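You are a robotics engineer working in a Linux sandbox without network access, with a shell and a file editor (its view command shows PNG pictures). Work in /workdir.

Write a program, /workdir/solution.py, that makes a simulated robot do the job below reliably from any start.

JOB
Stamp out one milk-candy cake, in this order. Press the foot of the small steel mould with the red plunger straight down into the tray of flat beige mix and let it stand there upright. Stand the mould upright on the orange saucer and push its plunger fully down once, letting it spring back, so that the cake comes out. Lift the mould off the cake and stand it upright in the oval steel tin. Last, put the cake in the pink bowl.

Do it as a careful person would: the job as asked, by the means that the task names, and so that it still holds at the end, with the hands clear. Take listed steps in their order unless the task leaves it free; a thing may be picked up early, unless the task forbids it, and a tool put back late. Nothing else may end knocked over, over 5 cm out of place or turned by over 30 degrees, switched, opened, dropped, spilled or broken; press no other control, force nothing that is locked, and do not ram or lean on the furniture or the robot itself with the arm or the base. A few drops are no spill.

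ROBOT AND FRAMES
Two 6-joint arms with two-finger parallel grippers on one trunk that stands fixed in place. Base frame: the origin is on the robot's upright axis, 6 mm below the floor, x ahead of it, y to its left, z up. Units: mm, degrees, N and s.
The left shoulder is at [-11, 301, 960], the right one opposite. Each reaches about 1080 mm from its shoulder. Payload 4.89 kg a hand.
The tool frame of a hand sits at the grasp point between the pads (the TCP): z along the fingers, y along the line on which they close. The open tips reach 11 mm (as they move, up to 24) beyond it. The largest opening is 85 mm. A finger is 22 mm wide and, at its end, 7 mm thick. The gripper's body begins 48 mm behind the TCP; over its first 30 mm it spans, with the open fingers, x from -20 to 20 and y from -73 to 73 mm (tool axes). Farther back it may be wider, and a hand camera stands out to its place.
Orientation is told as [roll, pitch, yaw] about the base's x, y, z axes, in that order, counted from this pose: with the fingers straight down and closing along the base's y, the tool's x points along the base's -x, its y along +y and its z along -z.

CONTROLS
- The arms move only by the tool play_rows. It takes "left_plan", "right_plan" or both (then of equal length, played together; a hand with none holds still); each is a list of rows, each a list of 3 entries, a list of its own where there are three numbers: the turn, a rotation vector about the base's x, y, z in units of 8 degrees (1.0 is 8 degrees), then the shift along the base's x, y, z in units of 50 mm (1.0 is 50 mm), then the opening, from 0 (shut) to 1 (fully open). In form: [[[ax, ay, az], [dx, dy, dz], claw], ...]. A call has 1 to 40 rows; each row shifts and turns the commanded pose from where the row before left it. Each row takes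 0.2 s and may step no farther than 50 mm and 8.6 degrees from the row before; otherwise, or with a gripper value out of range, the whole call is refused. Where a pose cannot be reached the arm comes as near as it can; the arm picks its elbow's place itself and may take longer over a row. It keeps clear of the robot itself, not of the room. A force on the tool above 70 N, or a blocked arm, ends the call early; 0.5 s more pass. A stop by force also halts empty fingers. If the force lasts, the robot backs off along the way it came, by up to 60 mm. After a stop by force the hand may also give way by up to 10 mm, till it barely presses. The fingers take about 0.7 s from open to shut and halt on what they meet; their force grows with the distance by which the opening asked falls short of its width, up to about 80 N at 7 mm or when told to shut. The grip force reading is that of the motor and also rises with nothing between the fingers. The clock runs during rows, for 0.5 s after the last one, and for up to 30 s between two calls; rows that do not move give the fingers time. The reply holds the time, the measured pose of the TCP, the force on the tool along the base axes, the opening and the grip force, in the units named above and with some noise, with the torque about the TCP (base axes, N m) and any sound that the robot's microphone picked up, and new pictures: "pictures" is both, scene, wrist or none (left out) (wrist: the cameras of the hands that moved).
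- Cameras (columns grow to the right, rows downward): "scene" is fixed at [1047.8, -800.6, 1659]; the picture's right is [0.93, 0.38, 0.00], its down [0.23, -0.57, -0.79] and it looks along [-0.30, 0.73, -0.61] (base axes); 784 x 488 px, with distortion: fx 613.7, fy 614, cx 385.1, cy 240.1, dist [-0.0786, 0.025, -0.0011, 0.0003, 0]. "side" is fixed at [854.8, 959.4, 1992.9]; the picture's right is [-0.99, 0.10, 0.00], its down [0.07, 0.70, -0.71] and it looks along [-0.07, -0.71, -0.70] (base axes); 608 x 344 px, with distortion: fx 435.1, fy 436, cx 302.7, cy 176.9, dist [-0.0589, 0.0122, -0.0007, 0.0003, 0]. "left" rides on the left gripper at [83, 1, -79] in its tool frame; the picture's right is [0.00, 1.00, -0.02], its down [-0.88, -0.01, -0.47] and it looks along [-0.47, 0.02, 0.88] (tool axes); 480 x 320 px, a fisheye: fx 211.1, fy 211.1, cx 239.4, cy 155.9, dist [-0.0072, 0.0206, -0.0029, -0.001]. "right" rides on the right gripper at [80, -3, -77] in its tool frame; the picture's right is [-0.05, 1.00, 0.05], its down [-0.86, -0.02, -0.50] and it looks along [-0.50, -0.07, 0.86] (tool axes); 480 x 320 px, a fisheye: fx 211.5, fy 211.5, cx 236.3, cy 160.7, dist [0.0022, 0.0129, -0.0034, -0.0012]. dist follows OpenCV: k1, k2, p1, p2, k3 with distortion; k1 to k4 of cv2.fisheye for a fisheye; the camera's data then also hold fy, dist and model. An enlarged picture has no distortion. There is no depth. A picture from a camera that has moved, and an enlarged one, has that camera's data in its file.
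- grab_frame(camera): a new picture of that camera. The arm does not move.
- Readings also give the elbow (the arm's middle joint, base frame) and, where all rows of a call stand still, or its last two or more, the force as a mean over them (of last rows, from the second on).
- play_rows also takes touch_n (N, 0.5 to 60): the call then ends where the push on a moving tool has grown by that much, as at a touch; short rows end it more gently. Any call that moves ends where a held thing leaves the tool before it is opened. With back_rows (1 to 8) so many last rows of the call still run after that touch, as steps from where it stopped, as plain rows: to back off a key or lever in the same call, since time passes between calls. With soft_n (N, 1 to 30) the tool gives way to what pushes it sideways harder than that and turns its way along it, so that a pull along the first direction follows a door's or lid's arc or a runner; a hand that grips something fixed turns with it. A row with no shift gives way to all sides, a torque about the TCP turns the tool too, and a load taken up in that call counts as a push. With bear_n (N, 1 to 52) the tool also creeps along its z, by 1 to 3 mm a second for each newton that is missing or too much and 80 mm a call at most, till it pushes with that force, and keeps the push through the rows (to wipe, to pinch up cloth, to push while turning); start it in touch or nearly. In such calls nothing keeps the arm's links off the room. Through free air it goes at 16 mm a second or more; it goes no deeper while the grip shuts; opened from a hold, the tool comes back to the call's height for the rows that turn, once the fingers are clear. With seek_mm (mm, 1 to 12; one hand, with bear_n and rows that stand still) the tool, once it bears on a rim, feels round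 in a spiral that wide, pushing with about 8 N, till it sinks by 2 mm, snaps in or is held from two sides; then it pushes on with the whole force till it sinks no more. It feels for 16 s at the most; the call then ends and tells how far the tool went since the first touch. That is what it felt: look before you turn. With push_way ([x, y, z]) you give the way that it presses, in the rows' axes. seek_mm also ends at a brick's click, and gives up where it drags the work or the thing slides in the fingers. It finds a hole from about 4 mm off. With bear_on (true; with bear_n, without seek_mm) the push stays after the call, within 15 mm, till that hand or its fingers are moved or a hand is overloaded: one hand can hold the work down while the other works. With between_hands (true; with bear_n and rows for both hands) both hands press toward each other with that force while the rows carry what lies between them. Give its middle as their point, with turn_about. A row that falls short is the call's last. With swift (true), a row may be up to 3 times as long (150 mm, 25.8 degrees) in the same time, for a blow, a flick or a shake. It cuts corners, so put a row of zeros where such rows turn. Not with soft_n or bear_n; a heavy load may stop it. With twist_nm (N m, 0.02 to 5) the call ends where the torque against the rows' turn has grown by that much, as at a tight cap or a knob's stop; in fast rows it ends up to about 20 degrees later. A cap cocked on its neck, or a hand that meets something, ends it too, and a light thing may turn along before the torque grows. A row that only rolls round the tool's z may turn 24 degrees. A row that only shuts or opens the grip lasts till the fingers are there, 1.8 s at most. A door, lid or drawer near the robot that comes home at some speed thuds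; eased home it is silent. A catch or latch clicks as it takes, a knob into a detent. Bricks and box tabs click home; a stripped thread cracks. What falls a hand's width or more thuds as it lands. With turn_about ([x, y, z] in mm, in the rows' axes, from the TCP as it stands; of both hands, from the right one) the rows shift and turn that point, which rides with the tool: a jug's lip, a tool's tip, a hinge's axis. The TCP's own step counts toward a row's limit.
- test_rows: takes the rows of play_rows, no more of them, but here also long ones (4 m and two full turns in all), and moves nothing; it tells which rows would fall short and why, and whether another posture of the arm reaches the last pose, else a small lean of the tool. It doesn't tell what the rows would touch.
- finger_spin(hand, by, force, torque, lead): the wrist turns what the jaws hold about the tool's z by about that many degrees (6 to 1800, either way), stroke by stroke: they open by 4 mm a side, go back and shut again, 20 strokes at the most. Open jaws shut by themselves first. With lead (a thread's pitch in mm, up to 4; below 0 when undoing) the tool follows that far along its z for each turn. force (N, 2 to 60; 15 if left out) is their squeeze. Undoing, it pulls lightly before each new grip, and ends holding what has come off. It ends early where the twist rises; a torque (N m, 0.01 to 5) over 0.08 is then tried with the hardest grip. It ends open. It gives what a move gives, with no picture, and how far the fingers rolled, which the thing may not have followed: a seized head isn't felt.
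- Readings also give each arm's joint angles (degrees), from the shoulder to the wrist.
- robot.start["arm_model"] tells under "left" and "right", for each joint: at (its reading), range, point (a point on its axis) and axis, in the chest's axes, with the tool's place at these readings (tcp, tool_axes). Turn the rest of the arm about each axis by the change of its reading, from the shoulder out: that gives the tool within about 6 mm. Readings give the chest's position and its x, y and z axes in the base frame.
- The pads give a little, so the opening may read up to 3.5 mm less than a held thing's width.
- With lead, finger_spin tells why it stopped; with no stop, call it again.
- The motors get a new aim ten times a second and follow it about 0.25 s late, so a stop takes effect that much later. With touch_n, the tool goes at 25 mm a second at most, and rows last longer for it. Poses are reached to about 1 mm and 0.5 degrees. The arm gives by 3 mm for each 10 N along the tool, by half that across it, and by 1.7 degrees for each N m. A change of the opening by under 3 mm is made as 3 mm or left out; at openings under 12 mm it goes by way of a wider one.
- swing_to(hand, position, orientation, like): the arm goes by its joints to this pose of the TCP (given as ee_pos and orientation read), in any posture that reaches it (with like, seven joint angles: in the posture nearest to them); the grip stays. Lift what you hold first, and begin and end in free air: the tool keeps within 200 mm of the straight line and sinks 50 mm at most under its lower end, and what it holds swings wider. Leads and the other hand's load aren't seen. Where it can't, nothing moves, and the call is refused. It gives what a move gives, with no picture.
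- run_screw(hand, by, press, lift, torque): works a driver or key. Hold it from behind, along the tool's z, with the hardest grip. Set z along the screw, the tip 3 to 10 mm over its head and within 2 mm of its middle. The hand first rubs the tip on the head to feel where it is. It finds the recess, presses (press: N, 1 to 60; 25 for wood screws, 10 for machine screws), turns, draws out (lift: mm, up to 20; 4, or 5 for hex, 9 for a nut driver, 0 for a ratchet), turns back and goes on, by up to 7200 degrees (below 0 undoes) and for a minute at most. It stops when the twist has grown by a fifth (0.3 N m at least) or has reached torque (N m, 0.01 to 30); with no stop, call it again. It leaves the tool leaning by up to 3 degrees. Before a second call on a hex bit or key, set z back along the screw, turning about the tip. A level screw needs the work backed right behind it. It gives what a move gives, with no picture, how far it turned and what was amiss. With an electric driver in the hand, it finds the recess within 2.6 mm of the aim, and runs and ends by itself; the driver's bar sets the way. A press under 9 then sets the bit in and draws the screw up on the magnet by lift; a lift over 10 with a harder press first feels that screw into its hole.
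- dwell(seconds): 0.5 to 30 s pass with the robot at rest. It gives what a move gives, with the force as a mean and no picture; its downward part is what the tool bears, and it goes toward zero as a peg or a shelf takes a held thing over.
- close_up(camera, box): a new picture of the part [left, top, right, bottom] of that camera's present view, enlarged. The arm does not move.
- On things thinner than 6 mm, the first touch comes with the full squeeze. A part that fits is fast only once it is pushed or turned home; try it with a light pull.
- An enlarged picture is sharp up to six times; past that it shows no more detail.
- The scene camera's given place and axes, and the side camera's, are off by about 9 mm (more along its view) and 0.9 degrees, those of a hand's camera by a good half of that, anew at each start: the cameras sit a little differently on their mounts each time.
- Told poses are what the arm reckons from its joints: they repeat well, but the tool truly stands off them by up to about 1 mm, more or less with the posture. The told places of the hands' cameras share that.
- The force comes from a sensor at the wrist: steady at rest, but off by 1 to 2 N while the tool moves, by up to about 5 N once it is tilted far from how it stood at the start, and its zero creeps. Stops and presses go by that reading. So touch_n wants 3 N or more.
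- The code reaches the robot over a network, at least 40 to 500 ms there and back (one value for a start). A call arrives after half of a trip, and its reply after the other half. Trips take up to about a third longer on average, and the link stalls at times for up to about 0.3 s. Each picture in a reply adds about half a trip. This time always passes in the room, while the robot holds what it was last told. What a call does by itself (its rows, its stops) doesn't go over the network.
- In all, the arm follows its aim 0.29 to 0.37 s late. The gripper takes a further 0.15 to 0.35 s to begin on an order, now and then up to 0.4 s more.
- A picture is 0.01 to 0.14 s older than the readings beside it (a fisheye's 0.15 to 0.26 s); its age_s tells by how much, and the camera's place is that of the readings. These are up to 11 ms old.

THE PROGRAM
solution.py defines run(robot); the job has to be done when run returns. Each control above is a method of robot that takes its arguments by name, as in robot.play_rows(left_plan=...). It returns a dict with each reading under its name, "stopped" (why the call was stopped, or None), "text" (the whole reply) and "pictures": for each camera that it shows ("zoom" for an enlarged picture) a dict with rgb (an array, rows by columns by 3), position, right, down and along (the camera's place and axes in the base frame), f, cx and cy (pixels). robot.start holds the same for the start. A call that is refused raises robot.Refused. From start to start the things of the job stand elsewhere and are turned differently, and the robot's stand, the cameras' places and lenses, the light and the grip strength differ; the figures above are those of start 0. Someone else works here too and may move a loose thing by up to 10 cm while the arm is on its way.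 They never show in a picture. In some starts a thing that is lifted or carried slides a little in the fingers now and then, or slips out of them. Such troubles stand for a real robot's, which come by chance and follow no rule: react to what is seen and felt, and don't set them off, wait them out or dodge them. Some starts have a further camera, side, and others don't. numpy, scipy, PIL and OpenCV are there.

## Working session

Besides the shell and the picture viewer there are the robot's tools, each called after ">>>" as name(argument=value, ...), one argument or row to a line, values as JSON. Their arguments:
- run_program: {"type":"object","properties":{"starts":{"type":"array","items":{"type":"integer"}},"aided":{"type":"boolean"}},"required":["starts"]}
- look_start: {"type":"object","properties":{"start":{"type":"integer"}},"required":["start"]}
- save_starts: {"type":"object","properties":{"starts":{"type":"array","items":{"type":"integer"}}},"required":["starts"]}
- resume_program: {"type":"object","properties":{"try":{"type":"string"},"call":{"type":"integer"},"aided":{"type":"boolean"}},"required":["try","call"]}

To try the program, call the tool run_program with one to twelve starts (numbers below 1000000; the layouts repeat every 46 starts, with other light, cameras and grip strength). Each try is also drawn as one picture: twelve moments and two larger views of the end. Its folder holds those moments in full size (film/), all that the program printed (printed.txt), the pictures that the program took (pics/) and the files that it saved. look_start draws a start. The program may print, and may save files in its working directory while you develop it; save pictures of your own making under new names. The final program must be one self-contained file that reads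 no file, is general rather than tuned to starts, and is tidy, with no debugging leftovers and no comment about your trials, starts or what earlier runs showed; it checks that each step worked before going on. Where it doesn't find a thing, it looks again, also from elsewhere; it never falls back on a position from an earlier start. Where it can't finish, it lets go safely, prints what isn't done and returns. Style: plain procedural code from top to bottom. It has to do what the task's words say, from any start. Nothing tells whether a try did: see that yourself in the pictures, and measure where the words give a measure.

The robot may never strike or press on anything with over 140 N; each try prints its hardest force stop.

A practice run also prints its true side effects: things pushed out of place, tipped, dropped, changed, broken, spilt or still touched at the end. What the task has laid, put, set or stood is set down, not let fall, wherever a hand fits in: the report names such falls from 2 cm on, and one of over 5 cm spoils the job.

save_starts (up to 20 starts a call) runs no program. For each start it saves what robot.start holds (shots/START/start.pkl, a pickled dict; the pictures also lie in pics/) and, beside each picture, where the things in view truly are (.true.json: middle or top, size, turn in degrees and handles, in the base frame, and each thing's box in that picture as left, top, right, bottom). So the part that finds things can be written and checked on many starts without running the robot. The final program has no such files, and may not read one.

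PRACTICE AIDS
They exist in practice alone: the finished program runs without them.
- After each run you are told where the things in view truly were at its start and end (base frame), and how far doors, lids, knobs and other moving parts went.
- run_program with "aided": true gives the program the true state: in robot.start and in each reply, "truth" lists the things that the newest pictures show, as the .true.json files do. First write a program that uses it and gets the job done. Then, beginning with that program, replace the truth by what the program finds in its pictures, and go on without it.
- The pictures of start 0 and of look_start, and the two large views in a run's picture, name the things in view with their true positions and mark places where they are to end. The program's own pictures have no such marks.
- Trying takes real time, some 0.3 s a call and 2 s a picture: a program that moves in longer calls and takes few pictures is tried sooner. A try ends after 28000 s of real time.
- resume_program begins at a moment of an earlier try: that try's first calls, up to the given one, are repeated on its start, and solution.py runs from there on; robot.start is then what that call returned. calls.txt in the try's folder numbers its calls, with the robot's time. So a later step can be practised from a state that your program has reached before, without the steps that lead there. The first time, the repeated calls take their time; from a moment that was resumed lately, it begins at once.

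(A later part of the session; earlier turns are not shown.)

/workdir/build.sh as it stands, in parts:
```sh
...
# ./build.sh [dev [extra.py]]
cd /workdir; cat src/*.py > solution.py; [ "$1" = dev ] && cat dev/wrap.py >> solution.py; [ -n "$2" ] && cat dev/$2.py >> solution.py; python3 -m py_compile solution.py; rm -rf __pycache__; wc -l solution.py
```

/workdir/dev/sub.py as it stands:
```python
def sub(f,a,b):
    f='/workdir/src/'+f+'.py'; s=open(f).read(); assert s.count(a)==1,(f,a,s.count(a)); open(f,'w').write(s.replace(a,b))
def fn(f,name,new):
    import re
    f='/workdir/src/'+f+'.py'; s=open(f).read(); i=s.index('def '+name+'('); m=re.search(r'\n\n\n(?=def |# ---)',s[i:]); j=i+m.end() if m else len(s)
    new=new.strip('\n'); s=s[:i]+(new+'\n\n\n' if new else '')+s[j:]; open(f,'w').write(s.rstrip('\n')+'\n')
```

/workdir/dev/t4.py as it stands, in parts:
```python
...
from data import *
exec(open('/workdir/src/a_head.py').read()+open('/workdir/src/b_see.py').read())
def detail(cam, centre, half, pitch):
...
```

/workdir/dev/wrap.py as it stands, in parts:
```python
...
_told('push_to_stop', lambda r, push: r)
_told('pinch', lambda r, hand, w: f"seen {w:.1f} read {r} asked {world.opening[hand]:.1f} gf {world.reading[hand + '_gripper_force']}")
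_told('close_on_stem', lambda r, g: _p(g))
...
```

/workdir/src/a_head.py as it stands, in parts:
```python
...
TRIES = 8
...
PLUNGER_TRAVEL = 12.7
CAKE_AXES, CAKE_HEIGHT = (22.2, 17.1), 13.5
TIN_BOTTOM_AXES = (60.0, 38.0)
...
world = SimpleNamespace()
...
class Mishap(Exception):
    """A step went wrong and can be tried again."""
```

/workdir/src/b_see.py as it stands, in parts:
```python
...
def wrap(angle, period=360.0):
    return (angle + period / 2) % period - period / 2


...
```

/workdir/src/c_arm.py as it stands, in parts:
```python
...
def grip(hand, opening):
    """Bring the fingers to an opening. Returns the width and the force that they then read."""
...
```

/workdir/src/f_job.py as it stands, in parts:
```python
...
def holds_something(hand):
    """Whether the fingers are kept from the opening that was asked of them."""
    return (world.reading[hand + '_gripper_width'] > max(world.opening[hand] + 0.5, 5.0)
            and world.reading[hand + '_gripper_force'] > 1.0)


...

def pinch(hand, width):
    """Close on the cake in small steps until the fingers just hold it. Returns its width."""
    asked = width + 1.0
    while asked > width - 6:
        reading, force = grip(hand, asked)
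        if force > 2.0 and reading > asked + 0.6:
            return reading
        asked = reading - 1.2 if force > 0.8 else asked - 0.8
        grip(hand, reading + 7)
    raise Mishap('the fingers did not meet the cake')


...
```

```bash
cd /workdir && cat src/e_find.py
```

```text
# ---------------------------------------------------------------- finding things

def placed(cam, camera):
    """The picture with its camera's place corrected."""
    if camera in world.camera_error:
        return dict(cam, position=cam['position'] + hand_pose(camera).axes @ world.camera_error[camera])
    return cam


def picture(camera):
    """A new balanced picture. An empty hand first checks its camera's place against its pads."""
    wide = balanced(world.robot.grab_frame(camera=camera)['pictures'][camera])
    if camera in HANDS and camera not in world.camera_error and world.opening[camera] == LOOK_OPENING:
        pads = world.robot.close_up(camera=camera, box=[140, 170, 340, 290])['pictures']['zoom']
        now = hand_pose(camera)
        error = camera_error(balanced(pads, wide['white']), now.tcp, now.axes, world.reading[camera + '_gripper_width'])
        if error is not None:
            world.camera_error[camera] = error
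    return placed(wide, camera)


def enlarged(camera, wide, place, radius):
    """An enlarged picture of the surroundings of a place that the wide picture shows, with the same colours."""
    half = max(20.0, radius * wide['f'] / np.linalg.norm(place - wide['position']))
    size = wide['rgb'].shape[1::-1]
    pixel = np.clip(project(wide, place), 0, size)
    box = [int(value) for value in np.r_[np.maximum(pixel - half, 0), np.minimum(pixel + half, size)]]
    close = placed(world.robot.close_up(camera=camera, box=box)['pictures']['zoom'], camera)
    colour, wanted = (top_view(cam, place, 40, 2.0)[0].mean((0, 1)) + 1e-3 for cam in (close, wide))
    return balanced(close, colour / wanted)


def out_from_middle(name, places):
    """How far places lie from a vessel's middle, seen from above: 1 on its rim."""
    vessel = world.things[name]
    offsets = (places - vessel.place) @ np.array([level(vessel.yaw), level(vessel.yaw + 90)]).T
    return np.linalg.norm(offsets / VESSELS[name].axes, np.inf if name == 'tray' else 2, axis=-1) / world.scale


def vessel_under(place):
    """The name of the vessel that has this place within its rim, or None."""
    return next((name for name in VESSELS if name in world.things and out_from_middle(name, place) < 0.9), None)


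def floor_under(place):
    """The place on the counter or on a vessel's floor that lies straight below."""
    vessel = vessel_under(place)
    return above_counter(place, VESSELS[vessel].floor * world.scale if vessel else 0.0)


def see_knob(hand, near):
    """The knob's place by its direction and apparent size, with the enlarged and the wide picture of it; or None."""
    wide = picture(hand)
    for guess in knob_candidates(wide, near, 170, near[2] - world.counter)[:2]:
        close = enlarged(hand, wide, guess, 55)
        found = knob_outline(close, guess)
        if found:
            middle, half_axes = found
            line = (middle - close['position']) * KNOB_RADIUS * world.scale / half_axes[1]
            return SimpleNamespace(place=close['position'] + line, origin=close['position'], line=line, close=close, wide=wide)
    return None


def sight_knob(view, near, z):
    """See the knob from three places at height z. Returns its place, its size against the expected, and the pictures; or None."""
    view, sights, meetings = within_reach(station(view, near, z)), [], []
    for aside, back in ((-55, 0), (0, 70), (55, 0)):
        travel(moved(view, aside * view.axes[:, 1] - back * level(view.heading)))
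        sights += filter(None, [see_knob(view.hand, near)])
    for a, b in combinations(sights, 2):
        stretch = np.linalg.lstsq(np.array([a.line, -b.line]).T, b.origin - a.origin, rcond=None)[0]
        ends = a.origin + stretch[0] * a.line, b.origin + stretch[1] * b.line
        if np.abs(stretch - 1).max() < 0.2 and np.linalg.norm(ends[0] - ends[1]) < 3:
            meetings.append([*np.mean(ends, 0), stretch.mean()])
    if not meetings:
        return None
    meeting = np.median(meetings, 0)
    return meeting[:3], meeting[3], [sight.wide for sight in sights]


def see_mould(hand, near):
    """The mould as the hand sees it, if it stands upright with its plunger up."""
    knob = see_knob(hand, near + UP * KNOB_HEIGHT * world.scale)
    if knob is None:
        return None
    foot = floor_under(knob.place)
    if abs(knob.place[2] - foot[2] - KNOB_HEIGHT * world.scale) > 3 + 0.03 * np.linalg.norm(knob.line):
        return None
    foot[:2] = at_height(knob.close, knob.place, foot[2] + KNOB_HEIGHT * world.scale)[:2]
    yaw, score = mould_yaw(knob.close, foot)
    return SimpleNamespace(place=foot, upright=True, yaw=yaw, score=score, knob=knob.place)


def see_cake(hand, near):
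    """The cake as the hand sees it, if it lies flat."""
    wide = picture(hand)
    rough = match_shape(wide, 'cake', near, 130, 1.2, sizes=(0.96, 1.02))
    if rough.score < LEAST_MATCH:
        return None
    close = enlarged(hand, wide, rough.place + UP * CAKE_HEIGHT * world.scale, 60)
    cake = match_shape(close, 'cake', rough.place, 10, 0.6)
    return cake if cake.score > LEAST_CAKE_MATCH else None


def see_vessel(hand, name, near):
    """A vessel as the hand sees it. Past a held cake only the far half of its rim counts."""
    wide, facing = picture(hand), hand_pose(hand).heading if world.held == 'cake' else None
    rough = match_shape(wide, name, near, 130, 2.5, facing=facing)
    return match_shape(wide, name, rough.place, 6, 1.2, facing=facing) if rough.score > LEAST_MATCH else None


def look(hand, name, near):
    """Look for a thing near a place with the hand as it stands. Returns whether it was seen."""
    if name == 'mould':
        thing = see_mould(hand, near)
    elif name == 'cake':
        thing = see_cake(hand, near)
    else:
        thing = see_vessel(hand, name, near)
    if thing:
        world.things[name] = thing
    return thing is not None


def examine_mould(view, near):
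    """Look closely for a mould that may stand, lean or lie near a place. Returns whether it was seen."""
    rough = see_knob(view.hand, near + UP * KNOB_HEIGHT * world.scale / 2)
    if rough is None:
        return False
    guess = at_height(rough.close, rough.place, np.clip(rough.place[2], world.counter + 10, world.counter + 130))
    found = sight_knob(view, guess, world.counter + TRAVEL_HEIGHT + 20)
    if found is None:
        return False
    knob, axis, score = mould_axis(found[2], found[0])
    foot = knob - axis * KNOB_HEIGHT * world.scale
    if (score < LEAST_MOULD_MATCH or axis[2] > 0.99) and look(view.hand, 'mould', floor_under(knob)):
        return True
    if score >= LEAST_MOULD_MATCH:
        world.things['mould'] = SimpleNamespace(place=foot, upright=False, axis=axis)
    return score >= LEAST_MOULD_MATCH


def overviews():
    """Wide pictures of the counter: from the fixed cameras, then from a hand at several places."""
    for hand in set(HANDS) - world.parked - {world.holder}:
        park(hand)
    for camera in ('scene', 'side'):
        if camera in world.robot.start['pictures']:
            yield picture(camera)
    for heading in (0, 30, 60, -30, -60):
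        view = viewpoint(above_counter(720 * level(heading), 0.0), SURVEY_Z)
        if view:
            travel(view)
            yield picture(view.hand)


def rough_places(name):
    """Places where a thing may be: where it was last seen, then what the overviews show."""
    if name in world.things:
        yield world.things[name].place
    middle, within = (world.things['bowl'].place, 850) if 'bowl' in world.things else WHOLE_COUNTER
    for cam in overviews():
        if name == 'mould':
            yield from map(floor_under, knob_candidates(cam, middle, within, KNOB_HEIGHT * world.scale)[:2])
        else:
            match = match_shape(cam, name, middle, within, 2.0 if name == 'cake' else 3.0)
            if match.score > LEAST_MATCH:
                yield match.place


def find(name):
    """Find a thing wherever it is, looking at each likely place from two sides."""
    for place in rough_places(name):
        view = None
        for _ in range(2):
            view = viewpoint(place, world.counter + TRAVEL_HEIGHT if world.holder else SURVEY_Z, view)
            if view:
                travel(view)
                if examine_mould(view, place) if name == 'mould' else look(view.hand, name, place):
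                    return
    raise Stuck(f'the {name} is not to be seen where and as it should be')


def unmoved(hand, name, tolerance):
    """Look at a thing again. Returns whether it is seen within tolerance of where it was."""
    before = world.things[name].place
    if look(hand, name, before):
        return apart(world.things[name].place, before) < tolerance
    rise(hand)
    find(name)
    return False


def rise(hand):
    """Lift the hand to the height at which it travels."""
    now = hand_pose(hand)
    lack = world.counter + TRAVEL_HEIGHT - now.tcp[2]
    if lack > 3:
        glide(moved(now, UP * lack) if world.holder == hand else drawn_back(now, -lack / now.axes[2, 2]), 15.0)


def gauge_counter_roughly():
    """Get the counter's height from the bowl's apparent size: both go with the scale of the workplace."""
    for cam in overviews():
        bowl = match_shape(cam, 'bowl', *WHOLE_COUNTER, 3.0, np.arange(0.76, 1.3, 0.02))
        if bowl.score > LEAST_MATCH:
            rim = above_counter(bowl.place, VESSELS['bowl'].rim * world.scale)
            scale_per_depth = bowl.size * world.scale / (cam['position'][2] - rim[2])
            rim_height = COUNTER_HEIGHT + VESSELS['bowl'].rim
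            world.scale = scale_per_depth * cam['position'][2] / (1 + scale_per_depth * rim_height)
            world.counter = COUNTER_HEIGHT * world.scale
            bowl.place = above_counter(at_height(cam, rim, rim_height * world.scale), 0.0)
            world.things['bowl'] = bowl
            return
    raise Stuck('the bowl is not to be seen')


def gauge_counter():
    """Measure the scale and the counter's height on the knob."""
    for place in rough_places('mould'):
        guess = place + UP * KNOB_HEIGHT * world.scale
        view = viewpoint(guess, SURVEY_Z)
        if view is None:
            continue
        travel(view)
        rough = see_knob(view.hand, guess)
        found = rough and abs(rough.place[2] - guess[2]) < 140 and sight_knob(view, rough.place, max(rough.place[2], guess[2]) + 85)
        if found:
            knob, size, _ = found
            world.scale *= size
            world.counter = knob[2] - KNOB_HEIGHT * world.scale
            if look(view.hand, 'mould', above_counter(knob, 0.0)):
                return
    raise Stuck('the mould is not to be seen')


def survey():
    """Find the counter and everything that the job needs. Returns whether all is found."""
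    for hand in HANDS:
        park(hand)
    gauge_counter_roughly()
    for name in ('saucer', 'tray', 'tin'):
        place = next(rough_places(name), None)
        if place is None:
            raise Stuck(f'the {name} is not to be seen')
        world.things[name] = SimpleNamespace(place=place, yaw=0.0)
    vessels, world.things = world.things, {}
    gauge_counter()
    world.mould_stood = world.things['mould'].place
    for name in sorted(vessels, key=lambda name: vessels[name].place[1] * -np.sign(world.things['mould'].place[1])):
        world.things[name] = vessels[name]
        find(name)
    return world.things.keys() == {'mould', *VESSELS}
```

```bash
cd /workdir && python3 - <<'E'
exec(open('dev/sub.py').read())
fn('src/f_job.py','pinch','''def pinch(hand, width):
    """Close on the cake step by step until it is held lightly: more than 1 mm under its width, the fingers would dent it."""
    asked = width + 2.0
    for _ in range(2 * TRIES):
        reading, force = grip(hand, asked)
        if 1.2 < force < DENTING_FORCE and reading > asked + 0.65:
            return
        grip(hand, reading + 7)
        asked = min(reading - 0.8, asked - 0.1) if force < DENTING_FORCE else reading - 0.7
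    raise Mishap('the fingers did not get hold of the cake')
''')
sub('src/f_job.py','max(world.opening[hand] + 0.5, 5.0)','max(world.opening[hand] + 0.2, 5.0)')
sub('src/f_job.py',"_gripper_force'] > 1.0)","_gripper_force'] > 0.8)")
sub('src/a_head.py','CAKE_AXES, CAKE_HEIGHT = (22.2, 17.1), 13.5','CAKE_AXES, CAKE_HEIGHT, DENTING_FORCE = (22.2, 17.1), 13.5, 7.0')
sub('dev/wrap.py','read {r} asked',"read {world.reading[hand + '_gripper_width']} asked")
E
cat dev/sub.py; cat src/b_see.py
```

```text
def sub(f,a,b):
    f='/workdir/src/'+f+'.py'; s=open(f).read(); assert s.count(a)==1,(f,a,s.count(a)); open(f,'w').write(s.replace(a,b))
def fn(f,name,new):
    import re
    f='/workdir/src/'+f+'.py'; s=open(f).read(); i=s.index('def '+name+'('); m=re.search(r'\n\n\n(?=def |# ---)',s[i:]); j=i+m.end() if m else len(s)
    new=new.strip('\n'); s=s[:i]+(new+'\n\n\n' if new else '')+s[j:]; open(f,'w').write(s.rstrip('\n')+'\n')

# ---------------------------------------------------------------- pictures

def unit(vector):
    return np.asarray(vector, float) / np.linalg.norm(vector)


def level(heading):
    """The level unit vector with this heading."""
    return np.array([np.cos(np.radians(heading)), np.sin(np.radians(heading)), 0.0])


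def wrap(angle, period=360.0):
    return (angle + period / 2) % period - period / 2


def apart(a, b):
    """Distance between two places, seen from above."""
    return np.hypot(a[..., 0] - b[..., 0], a[..., 1] - b[..., 1])


def bearing(origin, place):
    return np.degrees(np.arctan2(place[1] - origin[1], place[0] - origin[0]))


def in_working_range(places):
    return np.minimum(*(apart(places, world.base[hand]) for hand in HANDS)) < 1150


def above_counter(place, height):
    return np.array([place[0], place[1], world.counter + height])


def project(cam, points):
    """Pixels of points; those that the lens can't see fall far outside the picture."""
    offset = np.asarray(points, float) - cam['position']
    x, y, z = offset @ cam['right'], offset @ cam['down'], offset @ cam['along']
    off_axis = np.hypot(x, y) + 1e-9
    angle = np.arctan2(off_axis, z)
    if cam.get('model') == 'fisheye':
        bent = angle * np.polyval([*cam['dist'][::-1], 1.0], angle ** 2) / off_axis
        u, v, limit = x * bent, y * bent, 1.08
    else:
        u, v, limit = x / np.maximum(z, 1.0), y / np.maximum(z, 1.0), 1.2
        if cam.get('model') == 'radial':
            k1, k2, p1, p2, k3 = cam['dist']
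            r2 = u * u + v * v
            gain = 1 + k1 * r2 + k2 * r2 ** 2 + k3 * r2 ** 3
            u, v, limit = (u * gain + 2 * p1 * u * v + p2 * (r2 + 2 * u * u),
                           v * gain + p1 * (r2 + 2 * v * v) + 2 * p2 * u * v, 0.95)
    pixels = np.stack([cam['cx'] + cam['f'] * u, cam['cy'] + cam.get('fy', cam['f']) * v], -1)
    return np.where((angle < limit)[..., None], pixels, -1e4)


def sample(cam, points):
    """The picture's colours at a grid of points, and which of the points are in view."""
    pixels = project(cam, points).astype(np.float32)
    rows, columns = cam['rgb'].shape[:2]
    seen = (pixels >= 0).all(-1) & (pixels[..., 0] <= columns - 1) & (pixels[..., 1] <= rows - 1)
    image = cv2.remap(cam['rgb'].astype(np.float32), pixels, None, cv2.INTER_LINEAR, borderMode=cv2.BORDER_REPLICATE)
    return image, seen


def top_view(cam, centre, half, pitch):
    """The picture laid out on the level plane through centre: colours, what is in view, and places."""
    steps = np.arange(-int(half / pitch), int(half / pitch) + 1) * pitch
    x, y = np.meshgrid(steps, steps)
    places = centre + np.stack([x, y, 0 * x], -1)
    return (*sample(cam, places), places)


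def at_height(cam, point, z):
    """Where the camera's line of sight through point has the height z."""
    line = point - cam['position']
    return cam['position'] + line * (z - cam['position'][2]) / line[2]


def balanced(cam, white=None):
    """The picture with its colours divided by that of the tiles, which fill most of any wide view."""
    rgb = cam['rgb'].astype(np.float32)
    if white is None:
        high, low = rgb.max(2), rgb.min(2)
        pale = (high > 60) & (low > 0.55 * high)
        unclipped = rgb[pale & (high < 250)]
        white = 180.0
        if len(unclipped) > 200:
            white = np.median(unclipped / unclipped.mean(1, keepdims=True), 0) * np.median(rgb[pale].mean(1))
    return dict(cam, rgb=rgb / white, white=white)


def colour_mask(image, name):
    """Where a balanced picture has the colour of the named thing."""
    hue, saturation, value = cv2.split(cv2.cvtColor(image, cv2.COLOR_RGB2HSV))
    hue = wrap(hue)
    if name == 'knob':
        mask = (hue > -20) & (hue < 12) & (saturation > 0.57) & (value > 0.15)
    elif name == 'reddish':
        mask = (hue > -30) & (hue < 14) & (saturation > 0.36) & (value > 0.15)
    elif name == 'bowl':
        mask = (hue > -40) & (hue < -2) & (saturation > 0.2) & (saturation < 0.56) & (value > 0.25)
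    elif name == 'saucer':
        mask = (hue > 16) & (hue < 48) & (saturation > 0.3) & (value > 0.25)
    elif name == 'tray':
        mask = (hue > 24) & (hue < 64) & (saturation > 0.2) & (saturation < 0.68) & (value > 0.35)
    elif name == 'cake':
        mask = (hue > 12) & (hue < 90) & (saturation > 0.08) & (saturation < 0.75) & (value > 0.3) | (image.min(2) > 0.85)
    elif name == 'tin':
        mask = (saturation < 0.25) & (value > 0.3)
    else:
        mask = (saturation > 0.3) & (value > 0.4)
    return mask.astype(np.float32)


def edge_layers(image, seen):
    """For each of EDGE_WAYS directions, how clearly an edge runs across it at each pixel, from 0 to 1."""
    tone = cv2.GaussianBlur(np.log(image + 0.15), (0, 0), 0.8)
    gx, gy = cv2.Sobel(tone, -1, 1, 0, scale=0.125), cv2.Sobel(tone, -1, 0, 1, scale=0.125)
    xx, yy, xy = (cv2.GaussianBlur(part.mean(2), (0, 0), 1.0) for part in (gx * gx, gy * gy, gx * gy))
    strength = np.hypot(xx - yy, 2 * xy) / (xx + yy + 0.02 ** 2) * cv2.erode(seen.astype(np.float32), np.ones((5, 5)))
    double_angle = np.arctan2(2 * xy, xx - yy)
    return [strength * np.maximum(np.cos(double_angle - 2 * np.pi * way / EDGE_WAYS), 0) ** 6 for way in range(EDGE_WAYS)]


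def outline(axes, yaw, square=False, count=96, facing=None):
    """Points on an oval or a rectangle about the origin, or on its half that faces a heading, and the normals' angles."""
    turn = (np.arange(count) + 0.5) * 2 * np.pi / count
    if facing is not None:
        turn = turn[np.abs(wrap(np.degrees(turn) + yaw - facing)) < 105]
    x, y = np.cos(turn), np.sin(turn)
    normal = np.arctan2(y / axes[1], x / axes[0])
    if square:
        normal = np.round(turn / (np.pi / 2)) * np.pi / 2
        x, y = np.array([x, y]) / np.maximum(np.abs(x), np.abs(y))
    points = np.outer(x * axes[0], level(yaw)) + np.outer(y * axes[1], level(yaw + 90))
    return points, normal + np.radians(yaw)


def mean_around(layers, offsets, reach):
    """For each pixel within reach of the middle, the mean of the layers, each read at its offset from that pixel."""
    width = 2 * reach + 1
    total = np.zeros((width, width), np.float32)
    for layer, offset in zip(layers, np.round(offsets[:, :2]).astype(int)):
        column, row = offset + len(layer) // 2 - reach
        total += layer[row:row + width, column:column + width]
    return total / len(offsets)


def edge_match(layers, points, normal, reach):
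    """How well the edges follow an outline, given in pixels, about each pixel within reach of the middle."""
    return mean_around([layers[way] for way in np.round(normal / np.pi * EDGE_WAYS).astype(int) % EDGE_WAYS], points, reach)


def match_shape(cam, name, near, within, pitch, sizes=None, facing=None):
    """The best match of a vessel's or the cake's outline and colour in a balanced picture; scores run from 0 to 1."""
    shape = SHAPES[name]
    floor = floor_under(near) if name == 'cake' else above_counter(near, shape.floor * world.scale)
    axes, reach = np.array(shape.axes) * world.scale / pitch, int(within / pitch)
    half = within + 1.8 * axes[0] * pitch
    image, seen, places = top_view(cam, floor + UP * (shape.rim - shape.floor) * world.scale, half, pitch)
    rim_edges = edge_layers(image, seen)
    bottom_edges = edge_layers(*top_view(cam, above_counter(near, 2.0), half, pitch)[:2]) if name == 'tin' else None
    colour, any_colour = (cv2.GaussianBlur(colour_mask(image, kind) * seen, (0, 0), axes[1] / 15) for kind in (name, 'any'))
    border = len(image) // 2 - reach
    places = places[border:-border, border:-border]
    allowed = (apart(places, near) <= within) & in_working_range(places)
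    for other in (VESSELS.keys() - {name} if name in VESSELS else {'mould'}) & world.things.keys():
        allowed &= apart(places, world.things[other].place) > (50 if name in VESSELS else 30)
    best = None
    for size, yaw in product(shape.sizes if sizes is None else sizes, range(0, 180, 180 if axes[0] == axes[1] else 4)):
        score = edge_match(rim_edges, *outline(axes * size, yaw, name == 'tray', facing=facing), reach)
        ring = outline(axes * size, yaw, name == 'tray', 12, facing)[0]
        inside = np.r_[0.75 * ring, 0.35 * ring[::2]]
        share = mean_around(repeat(colour), inside, reach)
        if name == 'tin':
            bottom = outline(np.array(TIN_BOTTOM_AXES) * world.scale * size / pitch, yaw)
            score = 0.6 * score + 0.4 * edge_match(bottom_edges, *bottom, reach)
            score *= np.clip(share / 0.6, 0, 1) * np.clip(1.1 - 2 * mean_around(repeat(any_colour), inside, reach), 0, 1)
        elif name == 'cake':
            score *= np.clip(share / 0.6, 0, 1)
        else:
            score *= np.clip((share - mean_around(repeat(colour), 1.17 * ring, reach)) / 0.25, 0, 1)
        score *= allowed
        peak = np.unravel_index(score.argmax(), score.shape)
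        if best is None or score[peak] > best.score:
            best = SimpleNamespace(place=np.r_[places[peak][:2], floor[2]], yaw=yaw, size=size, score=float(score[peak]))
    return best


def knob_candidates(cam, near, within, height):
    """Places of the red spots in a balanced picture that are as big as the knob, the most like it first."""
    pitch = 1.5
    image, seen, places = top_view(cam, above_counter(near, height), within, pitch)
    reddish = colour_mask(image, 'reddish') * seen
    radius = KNOB_RADIUS * world.scale / pitch
    spots = []
    for mask in (colour_mask(image, 'knob') * seen, reddish):
        mask = cv2.morphologyEx(mask.astype(np.uint8), cv2.MORPH_CLOSE, np.ones((3, 3)))
        for contour in cv2.findContours(mask, cv2.RETR_EXTERNAL, cv2.CHAIN_APPROX_NONE)[0]:
            narrow, wide = (np.sort(cv2.minAreaRect(contour)[1]) + 1) / (2 * radius)
            column, row = contour[:, 0].mean(0).round().astype(int)
            if narrow < 0.25 or not 0.6 < wide < 2.0 or not in_working_range(places[row, column]):
                continue
            area = cv2.contourArea(contour) + len(contour) / 2
            red_nearby = reddish[max(0, row - 20):row + 21, max(0, column - 20):column + 21].sum() / area - 1
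            fullness = area / (np.pi * narrow * wide * radius ** 2)
            unlike = abs(narrow - 1) + 0.5 * abs(wide - 1.15) + abs(fullness - 1) + min(abs(red_nearby) / 2, 0.8)
            spots.append((unlike, places[row, column]))
    distinct = []
    for unlike, place in sorted(spots, key=lambda spot: spot[0]):
        if unlike < 1.7 and all(apart(place, other) > 20 for other in distinct):
            distinct.append(place)
    return distinct


def edge_along(image, starts, directions, span):
    """How many pixels from each start, along its direction, the colour changes most steeply."""
    steps = np.arange(-span, span + 0.1, 0.25)
    pixels = (starts[:, None] + steps[:, None] * directions[:, None]).astype(np.float32)
    profiles = cv2.remap(cv2.GaussianBlur(image, (0, 0), 1.0), pixels, None, cv2.INTER_CUBIC)
    slope = np.linalg.norm(np.gradient(profiles, axis=1), axis=2)
    weight = np.maximum(slope - 0.7 * slope.max(1, keepdims=True), 1e-9)
    return weight @ steps / weight.sum(1)


def knob_outline(cam, guess):
    """The knob's middle and outline on the plane through guess that faces the camera, or None."""
    pitch, half = 0.25, 35.0
    sight = unit(guess - cam['position'])
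    across = unit(np.cross(cam['down'], sight))
    plane = np.array([across, np.cross(sight, across)])
    steps = np.arange(-half, half, pitch)
    image, seen = sample(cam, guess + np.stack(np.meshgrid(steps, steps), -1) @ plane)
    well_in_view = cv2.erode(seen.astype(np.uint8), np.ones((11, 11))) > 0
    for colour in ('knob', 'reddish'):
        mask = cv2.morphologyEx((colour_mask(image, colour) * seen).astype(np.uint8), cv2.MORPH_OPEN, np.ones((3, 3)))
        contours = cv2.findContours(mask, cv2.RETR_EXTERNAL, cv2.CHAIN_APPROX_NONE)[0]
        for contour in sorted(contours, key=cv2.contourArea, reverse=True)[:3]:
            hull = cv2.convexHull(contour)
            filled = cv2.fillPoly(np.zeros_like(mask), [hull], 1)
            rim = cv2.findContours(filled, cv2.RETR_EXTERNAL, cv2.CHAIN_APPROX_NONE)[0][0][:, 0]
            uncut = well_in_view[rim[:, 1], rim[:, 0]]
            whole = uncut.mean() > 0.58 and 4 < rim.min() and rim.max() < len(steps) - 5
            wide = max(cv2.minAreaRect(hull)[1]) * pitch / (2 * KNOB_RADIUS * world.scale)
            if whole and 0.5 < wide < 1.8 and cv2.contourArea(contour) > 0.85 * cv2.contourArea(hull):
                outward = rim - rim.mean(0)
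                outward /= np.linalg.norm(outward, axis=1, keepdims=True)
                rim = rim + outward * edge_along(image, rim, outward, 4)[:, None]
                middle, sides, _ = cv2.fitEllipse(rim[uncut].astype(np.float32))
                return guess + (np.array(middle) * pitch - half) @ plane, np.sort(sides) * pitch / 2
    return None


def mould_yaw(cam, foot):
    """The heading of the cross bar of a mould that stands at foot, and how well it matches."""
    pitch, reach = 0.6, 3
    bar_edges, foot_edges = (edge_layers(*top_view(cam, foot + UP * height * world.scale, 40, pitch)[:2])
                             for height in (BAR_HEIGHT, FOOT_HEIGHT))
    arm = np.linspace(14, BAR_AXES[0] - 1, 12)
    sides = [(along, across, 90) for along in np.r_[-arm, arm] for across in (-BAR_AXES[1], BAR_AXES[1])]
    ends = [(along, across, 0) for along in (-BAR_AXES[0], BAR_AXES[0]) for across in np.linspace(-4, 4, 8)]
    along, across, normal = np.transpose(sides + ends)
    scores = []
    for yaw in range(180):
        bar = (np.outer(along, level(yaw)) + np.outer(across, level(yaw + 90))) * world.scale / pitch
        score = (0.6 * edge_match(bar_edges, bar, np.radians(yaw + normal), reach)
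                 + 0.4 * edge_match(foot_edges, *outline(np.array(FOOT_AXES) * world.scale / pitch, yaw), reach))
        scores.append(float(score.max()))
    return float(gaussian_filter1d(scores, 2.0, mode='wrap').argmax()), max(scores)


def mould_outline(sights):
    """Points on the mould's outline as seen along each of many lines of sight, and the way it runs there, in its own axes."""
    arm = np.linspace(13, BAR_AXES[0] - 2, 4)
    parts = [(UP, (STEM_WIDTH / 2, STEM_WIDTH / 2, 0), np.outer(np.linspace(FOOT_HEIGHT + 4, BAR_HEIGHT - 6, 10), UP)),
             (UP, (*FOOT_AXES, 0), np.outer(np.linspace(3, FOOT_HEIGHT - 3, 7), UP)),
             (level(0), (0, BAR_AXES[1], 2.5), np.outer(np.r_[-arm, arm], level(0)) + UP * (BAR_HEIGHT - 1))]
    rim, normal = outline(FOOT_AXES, 0, count=20)
    points = [np.tile(rim + UP * height, (len(sights), 1, 1)) for height in (0, FOOT_HEIGHT)]
    runs = 2 * [level(np.degrees(angle) + 90) for angle in normal]
    for run, half_axes, middles in parts:
        side = np.cross(run, sights)[:, None] * half_axes
        side *= half_axes / np.linalg.norm(side, axis=2, keepdims=True)
        points += [middles - side, middles + side]
        runs += 2 * len(middles) * [run]
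    return (np.concatenate(points, 1) - UP * KNOB_HEIGHT) * world.scale, np.array(runs)


def mould_match(cam, edges, knobs, turns):
    """How well a picture's edges follow the outline of each of many moulds, given by their knobs' places and their turns."""
    points, runs = mould_outline(turns.apply(knobs - cam['position'], inverse=True))
    here, onward = project(cam, knobs[:, None] + [points, points + runs] @ turns.inv().as_matrix())
    normal = np.arctan2(onward[..., 0] - here[..., 0], here[..., 1] - onward[..., 1])
    pixels = np.clip(np.round(here).astype(int), 0, np.array(edges.shape[:0:-1]) - 1)
    return edges[np.round(normal / np.pi * EDGE_WAYS).astype(int) % EDGE_WAYS, pixels[..., 1], pixels[..., 0]].mean(1)


def mould_axis(cams, knob):
    """The knob's place, the way from the foot to it, and how well that matches, from pictures of a mould in any position."""
    edges = [np.array(edge_layers(cam['rgb'], np.pad(np.ones(np.subtract(cam['rgb'].shape[:2], 2)), 1))) for cam in cams]
    scatter = np.random.default_rng(0).standard_normal
    turns = Rotation.from_quat(scatter((30000, 4)))
    foot_heights = knob[2] - world.counter - turns.apply(UP)[:, 2] * KNOB_HEIGHT * world.scale
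    turns = turns[(foot_heights > -8) & (foot_heights < 130)]
    knobs = np.tile(knob, (len(turns), 1))
    for spread in (0.0, 2.0, 1.5, 1.0, 0.7, 0.4):
        turns = turns * Rotation.from_rotvec(spread * scatter(knobs.shape) * (1.5, 1.5, 6.0), degrees=True)
        knobs = knobs + spread / 2 * scatter(knobs.shape)
        scores = np.mean([mould_match(*view, knobs, turns) for view in zip(cams, edges)], 0)
        scores -= 0.005 * np.linalg.norm(knobs - knob, axis=1)
        best = np.repeat(np.argsort(-scores)[:80], 30)
        knobs, turns = knobs[best], turns[best]
    return knobs[0], turns[0].apply(UP), scores.max()


def finger_tip(opening):
    """How far the finger tips reach beyond the TCP at this opening."""
    return np.sqrt(57.5 ** 2 - (opening / 2 - 5.6) ** 2) - 33.0


def pad_outline(opening):
    """Points on the pads' outline as the hand's camera sees it, and the outward way at each, in tool axes."""
    tip, edges = finger_tip(opening), []
    for side in (-1, 1):
        face = side * opening / 2
        edges += [((-11.0, face, z), (0, -side, 0)) for z in np.linspace(tip - 35, tip - 6, 14)]
        edges += [((x, face, tip), (0, -side, 0)) for x in np.linspace(-6, 6, 10)]
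        edges += [((9.6, face + side * y, tip - 1.0), (1, 0, 0)) for y in np.linspace(1, 6, 10)]
        edges += [((-11.0, face + side * y, tip - 37.5), (0, 0, -1)) for y in np.linspace(0.8, 2.5, 5)]
    return np.array(edges, float).transpose(1, 0, 2)


def camera_error(cam, tcp, axes, opening):
    """The error of a hand camera's told place in tool axes, from where it sees the pads; None if they aren't clear."""
    points, outward = pad_outline(opening) @ axes.T
    tone = dict(cam, rgb=cv2.GaussianBlur(np.minimum(cam['rgb'].mean(2), 0.8), (0, 0), 1.2))
    error = np.zeros(3)
    for span, count, width in ((13.0, 53, 0.8), (0.6, 13, 0.3)):
        steps, depths = np.linspace(-span, span, count), np.linspace(-1, 1, 19) * max(1.5 * span, 2.0)
        tries = error + np.stack(np.meshgrid(steps, steps, depths), -1) @ [cam['right'], cam['down'], cam['along']]
        shifted = tcp + points - tries[..., None, :]
        outer, inner = (sample(tone, (shifted + step * outward).reshape(count * count, -1, 3))[0] for step in (width, -width))
        contrast = (outer - inner).reshape(-1, len(points))
        best = contrast.sum(1).argmax()
        error = tries.reshape(-1, 3)[best]
    return error @ axes if np.median(contrast[best]) > 0.15 else None


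def clutter(cam, spot):
    """Under 1 where a balanced picture shows bare tiles around a spot on the counter; more the less it does."""
    image, seen, places = top_view(cam, spot, 75, 2.5)
    near = apart(places, spot) < 65
    if not seen[near].all() or (image[near].max(1) < 0.2).any():
        return 2.0
    tone = cv2.morphologyEx(cv2.GaussianBlur(np.log(image + 0.15), (0, 0), 0.7), cv2.MORPH_CLOSE, np.ones((5, 5)))
    detail = np.abs(tone - cv2.GaussianBlur(tone, (0, 0), 3.0)).max(2)
    return float(np.percentile(detail[near], 97) / 0.03 + 20 * colour_mask(image, 'any')[near].mean())Traceback (most recent call last):
  File "<stdin>", line 2, in <module>
  File "<string>", line 5, in fn
FileNotFoundError: [Errno 2] No such file or directory: '/workdir/src/src/f_job.py.py'
```

```bash
cd /workdir && cat src/d_plan.py
```

```text
# ---------------------------------------------------------------- planning

@cache
def gripper_points(opening):
    """Points on the edges of the gripper's underside, in tool axes."""
    tip, face = finger_tip(opening), opening / 2
    lines = [[(-10, face, tip), (-10, face + 7, tip), (-11, face + 13, tip - 20), (-13.5, face + 14, tip - 38),
              (-13.5, face + 30, tip - 47), (-13.5, 69, -72), (-20, 38, -83), (-30, 24, -101)],
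             [(10, face, tip), (10, face + 7, tip), (11, face + 13, tip - 20)],
             [(-19.5, face + 12, tip - 40), (-19.5, 18, -77)],
             [(-20, 0, -48), (-38, 0, -90), (-58, 20, -95), (-58, 20, -125), (-42, 0, -140), (-42, 0, -HAND_LENGTH)]]
    half = np.concatenate([np.linspace(a, b, 12) for line in lines for a, b in zip(line, line[1:])])
    return np.r_[half, half * (1, -1, 1)]


def extent(name):
    """The radius and the height of the upright cylinder that holds a thing."""
    if name == 'mould':
        return BAR_AXES[0] * world.scale, world.things[name].place[2] - world.counter + MOULD_HEIGHT * world.scale
    return VESSELS[name].axes[0] * world.scale, VESSELS[name].rim * world.scale


def effort(goal, working_on=()):
    """How awkward a pose is: infinite where the arm can't take it or would touch another known thing."""
    arm = posture(goal)
    if arm.span > LONGEST_SPAN + 0.1 or arm.ahead < 200 or arm.link[2] < -0.65 or not 7.5 < arm.twist < 352.5:
        return np.inf
    links = np.concatenate([np.linspace(a, b, 12) for a, b in zip(arm.joints, arm.joints[1:])])
    fingers = goal.tcp + gripper_points(STEM_OPENING) @ goal.axes.T
    room = links[:, 2].min() - world.counter - 60
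    for name in world.things.keys() - {'cake', world.held}:
        radius, height = extent(name)
        for points, thickness in [(links, 55)] + [(fingers, 0)] * (name not in working_on):
            beside, above = apart(points, world.things[name].place) - radius, points[:, 2] - world.counter - height
            room = min(room, np.hypot(np.maximum(beside, 0), np.maximum(above, 0)).min() - thickness)
    other = OTHER_HAND[goal.hand]
    other_arm = np.linspace(world.base[other], parking_place(other), 4)
    arms_apart = apart(np.r_[links, [goal.tcp]], other_arm[:, None]).min()
    if room < 3 or arms_apart < 300:
        return np.inf
    wrist_outward = np.hypot(*arm.joints[-1, :2]) - np.hypot(*goal.tcp[:2]) + HAND_LENGTH * np.hypot(*goal.axes[:2, 2])
    excesses = (arm.span - 770) / 40, (380 - arm.ahead) / 80, (25 - room) / 10, (420 - arms_apart) / 60
    return wrist_outward / 80 + np.maximum(excesses, 0).sum()


def detour(goal):
    """How far the robot has to go from where it is to take up a pose."""
    return abs(posture(goal).swing - posture(hand_pose(goal.hand)).swing) / 400 + 0.3 * (goal.hand in world.parked)


def cheapest(options):
    """The choice of least cost among (cost, choice), or None if none is possible."""
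    cost, choice = min(options, key=lambda option: option[0], default=(np.inf, None))
    return choice if np.isfinite(cost) else None


def station(like, place, z):
    """The pose at height z, swung like the given one, from which the camera sees place past the fingers.

    A held mould hides much more, so the hand then stops well short of the place, on the side that it comes from.
    """
    camera, sight = like.axes @ CAMERA_MOUNT, like.axes @ CLEAR_SIGHT
    if world.held == 'mould':
        aside = wrap(bearing(hand_pose(like.hand).tcp, place) - like.heading)
        sight = 0.67 * level(like.heading + np.clip(aside, -65, 65)) - UP
    return swung(like.hand, place - camera - sight * (place[2] - camera[2] - z) / sight[2], posture(like).swing, like.tilt)


def viewpoint(place, z, unlike=None):
    """A good pose at height z for looking at place, turned away from the pose unlike. A load stays level."""
    hands, tilts = ([world.holder], [hand_pose(world.holder).tilt]) if world.holder else (HANDS, (45.0, 25.0))
    options = []
    for hand, swing, tilt in product(hands, SWINGS[::2], tilts):
        wanted = station(swung(hand, place, swing, tilt), place, z)
        view = within_reach(wanted)
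        alike = unlike is not None and abs(wrap(view.heading - unlike.heading)) < 35
        options.append((effort(view) + apart(view.tcp, wanted.tcp) / 50 + detour(view) + 5 * alike, view))
    return cheapest(options)


def stem_pose(like, foot):
    """The pose, turned like the given one, in which the fingers hold the stem of a mould that stands at foot."""
    crossing = foot + UP * (FOOT_HEIGHT * world.scale + 17.5)
    return drawn_back(pose(like.hand, crossing, like.heading, like.tilt), STEM_CROSSING)


def stem_effort(goal, vessel):
    """The effort of holding the stem at a pose and of lifting the foot from there over the vessel's rim."""
    lift = 12 + (VESSELS[vessel].rim - VESSELS[vessel].floor if vessel else 25) * world.scale
    ways = goal, moved(goal, UP * lift), within_reach(drawn_back(goal, 150))
    return max(effort(way, ('mould', vessel)) for way in ways)


def settings(hand, tilt, swing, foot, vessel):
    """The ways, as (cost, pose), to stand the mould at foot when it is held with this tilt and swing."""
    goals = [(stem_pose(swung(hand, foot, other, tilt), foot), other) for other in SWINGS]
    return [(stem_effort(goal, vessel) + abs(other - swing) / 150, goal) for goal, other in goals
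            if (other < 180) == (swing < 180)]


def plan_mould_grasp(vessel):
    """The best grasp of the mould for taking it to a vessel; the bar must lie along or across the fingers."""
    mould, options = world.things['mould'], []
    for hand, tilt, quarter, slack in product(HANDS, (45.0, 50.0), range(4), (0, -7, 7)):
        grasp = stem_pose(pose(hand, mould.place, mould.yaw + 90 * quarter + slack, tilt), mould.place)
        cost = stem_effort(grasp, vessel_under(mould.place)) + abs(slack) / 7 + (tilt - 45) / 4 + detour(grasp)
        if np.isfinite(cost):
            onward = settings(hand, tilt, posture(grasp).swing, world.things[vessel].place, vessel)
            options.append((cost + min(30, *(option[0] for option in onward)), grasp))
    return cheapest(options)


def headroom(goal, opening):
    """How far the hand and its camera stay above the counter and the vessels' floors and walls."""
    underside = gripper_points(round(opening))
    camera = CAMERA_MOUNT + np.array(list(product((-18, 18), repeat=3)))
    points = goal.tcp + np.r_[underside, underside * (-1, 1, 1), camera] @ goal.axes.T
    ground = [np.interp(out_from_middle(name, points), (shape.flat, 0.93, 1.05, 1.06), (shape.floor, shape.rim, shape.rim, 0))
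              for name, shape in VESSELS.items()]
    return (points[:, 2] - world.counter - np.max(ground, 0) * world.scale).min()


def slanted_holds(hand, foot, axis, slant):
    """The ways, as (cost, pose), to hold at a slant the stem of a mould that points from foot along axis."""
    lean, options = Rotation.align_vectors([axis], [UP])[0].as_matrix(), []
    crossing = foot + axis * (FOOT_HEIGHT * world.scale + np.interp(abs(slant), (55, 115), (17.5, 33.0)))
    for turn in range(0, 360, 8):
        axes = lean @ pose(hand, foot, turn, slant).axes
        if axes[2, 2] < -0.4 and abs(axes[2, 1]) < 0.8:
            hold = drawn_back(pose_with_axes(hand, crossing, axes), STEM_CROSSING)
            lack = max(0.0, 2.0 - headroom(hold, TIGHT_OPENING))
            hold = drawn_back(hold, lack)
            if lack < 6:
                cost = max(effort(way, world.things) for way in (hold, drawn_back(hold, 30), moved(hold, UP * 20)))
                options.append((cost + lack / 2 + 2 * abs(axes[2, 1]), hold))
    return options


def plan_righting(foot, axis, slants):
    """The ways, as (cost, (pose, slant)), to take hold of a mould that points from foot along axis."""
    return [(cost + abs(abs(slant) - 62) / 30, (hold, slant))
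            for hand, slant in product(HANDS, slants) for cost, hold in slanted_holds(hand, foot, axis, slant)]


def plan_laying(hand, slant, spot):
    """The best pose for laying the held mould flat on a spot, turned so that it can be righted from there."""
    options = []
    for heading in range(0, 360, 30):
        axis = unit(level(heading) - 0.1 * UP)
        foot = spot + (FOOT_AXES[0] * UP - MOULD_HEIGHT / 2 * level(heading)) * world.scale
        onward = min([30] + [cost for cost, _ in plan_righting(foot, axis, RIGHTING_SLANTS[:1])])
        options += [(cost + onward + detour(hold), hold) for cost, hold in slanted_holds(hand, foot, axis, slant)]
    return cheapest(options)


def plan_push():
    """The best pose in which the lower edge of the shut fingers' tips rests on the middle of the knob."""
    top, options = world.things['mould'].place + UP * MOULD_HEIGHT * world.scale, []
    for hand, swing, tilt in product(HANDS, SWINGS, (45.0, 55.0)):
        push = swung(hand, top, swing, tilt)
        push = moved(push, -push.axes @ (-10.1, 0.0, finger_tip(0.0) - 0.9))
        ways = moved(push, UP * 12), within_reach(moved(drawn_back(push, 70), -UP * 20))
        options.append((max(effort(way, ('mould',)) for way in ways) + 3 * detour(push) + (tilt - 45) / 5, push))
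    return cheapest(options)


def rise_over_bowl(points, margin):
    """How far points, given from the counter under the bowl's middle, must rise to clear the bowl by margin."""
    radii, heights = np.array(BOWL_PROFILE) * world.scale
    distance = np.hypot(points[:, 0], points[:, 1])
    wall = np.max([np.interp(distance + shift, radii, heights) for shift in (-margin, 0, margin)], 0)
    return (wall + margin - points[:, 2]).max()


def releases(hand, grasp_tilt, width):
    """The ways, as (cost, pose), to let go of the cake as low in the bowl as the hand gets without touching it."""
    bowl, options = above_counter(world.things['bowl'].place, 0.0), []
    middle = cake_in_hand(grasp_tilt, width)
    edge = outline(np.full(2, np.mean(CAKE_AXES) * world.scale), 0, count=24)[0] - UP * CAKE_HEIGHT * world.scale / 2
    edge = edge @ pose(hand, bowl, 0.0, grasp_tilt).axes
    fingers = gripper_points(width + 8) - middle
    for tilt, beyond in product(np.arange(20.0, 56.0, 2.5), range(-32, 13, 4)):
        if abs(tilt - grasp_tilt) > 30:
            continue
        axes, ahead = pose(hand, bowl, 0.0, tilt).axes, beyond * level(0)
        height = max(rise_over_bowl(ahead + fingers @ axes.T, 3.0), rise_over_bowl(ahead + edge @ axes.T, 1.5))
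        fall = height - (VESSELS['bowl'].floor + CAKE_HEIGHT / 2) * world.scale
        for swing in (14, 20, 28, 40, 55, 305, 320, 332, 340, 346) if fall < 44 else ():
            goal = swung(hand, bowl, swing, tilt)
            goal = moved(goal, UP * height + beyond * level(goal.heading) - goal.axes @ middle)
            entry = moved(goal, UP * (VESSELS['bowl'].rim * world.scale + 25 - height) - (36 + beyond) * level(goal.heading))
            cost = max(effort(goal, ('bowl',)), effort(entry, ('bowl',))) + fall / 4 + max(0, fall - 17) / 2
            options.append((cost + abs(beyond) / 20 + (abs(tilt - grasp_tilt) / 15) ** 2, goal))
    return [option for option in options if np.isfinite(option[0])]


def same_side(a, b):
    """Whether the hand gets from one pose to the other without turning all the way round."""
    return (posture(a).swing < 180) == (posture(b).swing < 180)


def plan_release(hand, grasp_tilt, width):
    """The best pose for letting go of the held cake in the bowl; None if the other hand would get much lower."""
    now = hand_pose(hand)
    own = [(cost, goal) for cost, goal in releases(hand, grasp_tilt, width) if same_side(goal, now)]
    return cheapest(own + [(max(cost + 4, 8), None) for cost, _ in releases(OTHER_HAND[hand], 35.0, width)])


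def cake_in_hand(tilt, width):
    """The middle of the held cake in tool axes: the pads' lowest corners reach almost down to its underside."""
    corner = np.array([-8.0, 0.0, finger_tip(width) - 3.0])
    to_middle = np.array([np.interp(tilt, (25, 45), (5.0, 0.0)), 0.0, CAKE_HEIGHT * world.scale / 2 - 3.0 - 1.5])
    return corner + to_middle @ pose(None, UP, 0.0, tilt).axes


def cake_width(heading):
    """The cake's width between fingers that come with this heading."""
    cosine, sine = level(heading - world.things['cake'].yaw)[:2]
    return 2 * world.scale * world.things['cake'].size * np.hypot(CAKE_AXES[0] * sine, CAKE_AXES[1] * cosine)


def cake_pose(like, place, width):
    """The pose, turned like the given one, in which the fingers hold a cake that lies at place."""
    middle = place + UP * CAKE_HEIGHT * world.scale / 2
    return pose(like.hand, middle - like.axes @ cake_in_hand(like.tilt, width), like.heading, like.tilt)


def plan_cake_grasp():
    """The best grasp of the cake for taking it to the bowl, across its narrow side if that can be."""
    cake, options = world.things['cake'], []
    narrow = cake_width(cake.yaw)
    for hand, tilt in product(HANDS, (10.0, 25.0, 35.0, 42.5, 50.0, 55.0)):
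        grasps = []
        for swing in SWINGS:
            grasp = swung(hand, cake.place, swing, tilt)
            width = cake_width(grasp.heading)
            grasp = cake_pose(grasp, cake.place, width)
            ways = grasp, moved(grasp, UP * 20), within_reach(station(grasp, cake.place, world.counter + TRAVEL_HEIGHT))
            cost = max(effort(way, VESSELS) for way in ways) + (width - narrow) / 5 + abs(tilt - 25) / 30
            lack = max(0.0, -headroom(grasp, width + 12))
            if lack < 20:
                grasps.append((cost + lack, grasp))
        if cheapest(grasps):
            onward = sorted(releases(hand, tilt, narrow + 4), key=lambda option: option[0])
            for cost, grasp in grasps:
                cost += next((more for more, goal in onward if same_side(goal, grasp)), 50)
                options.append((cost + detour(grasp), grasp))
    return cheapest(options)
```

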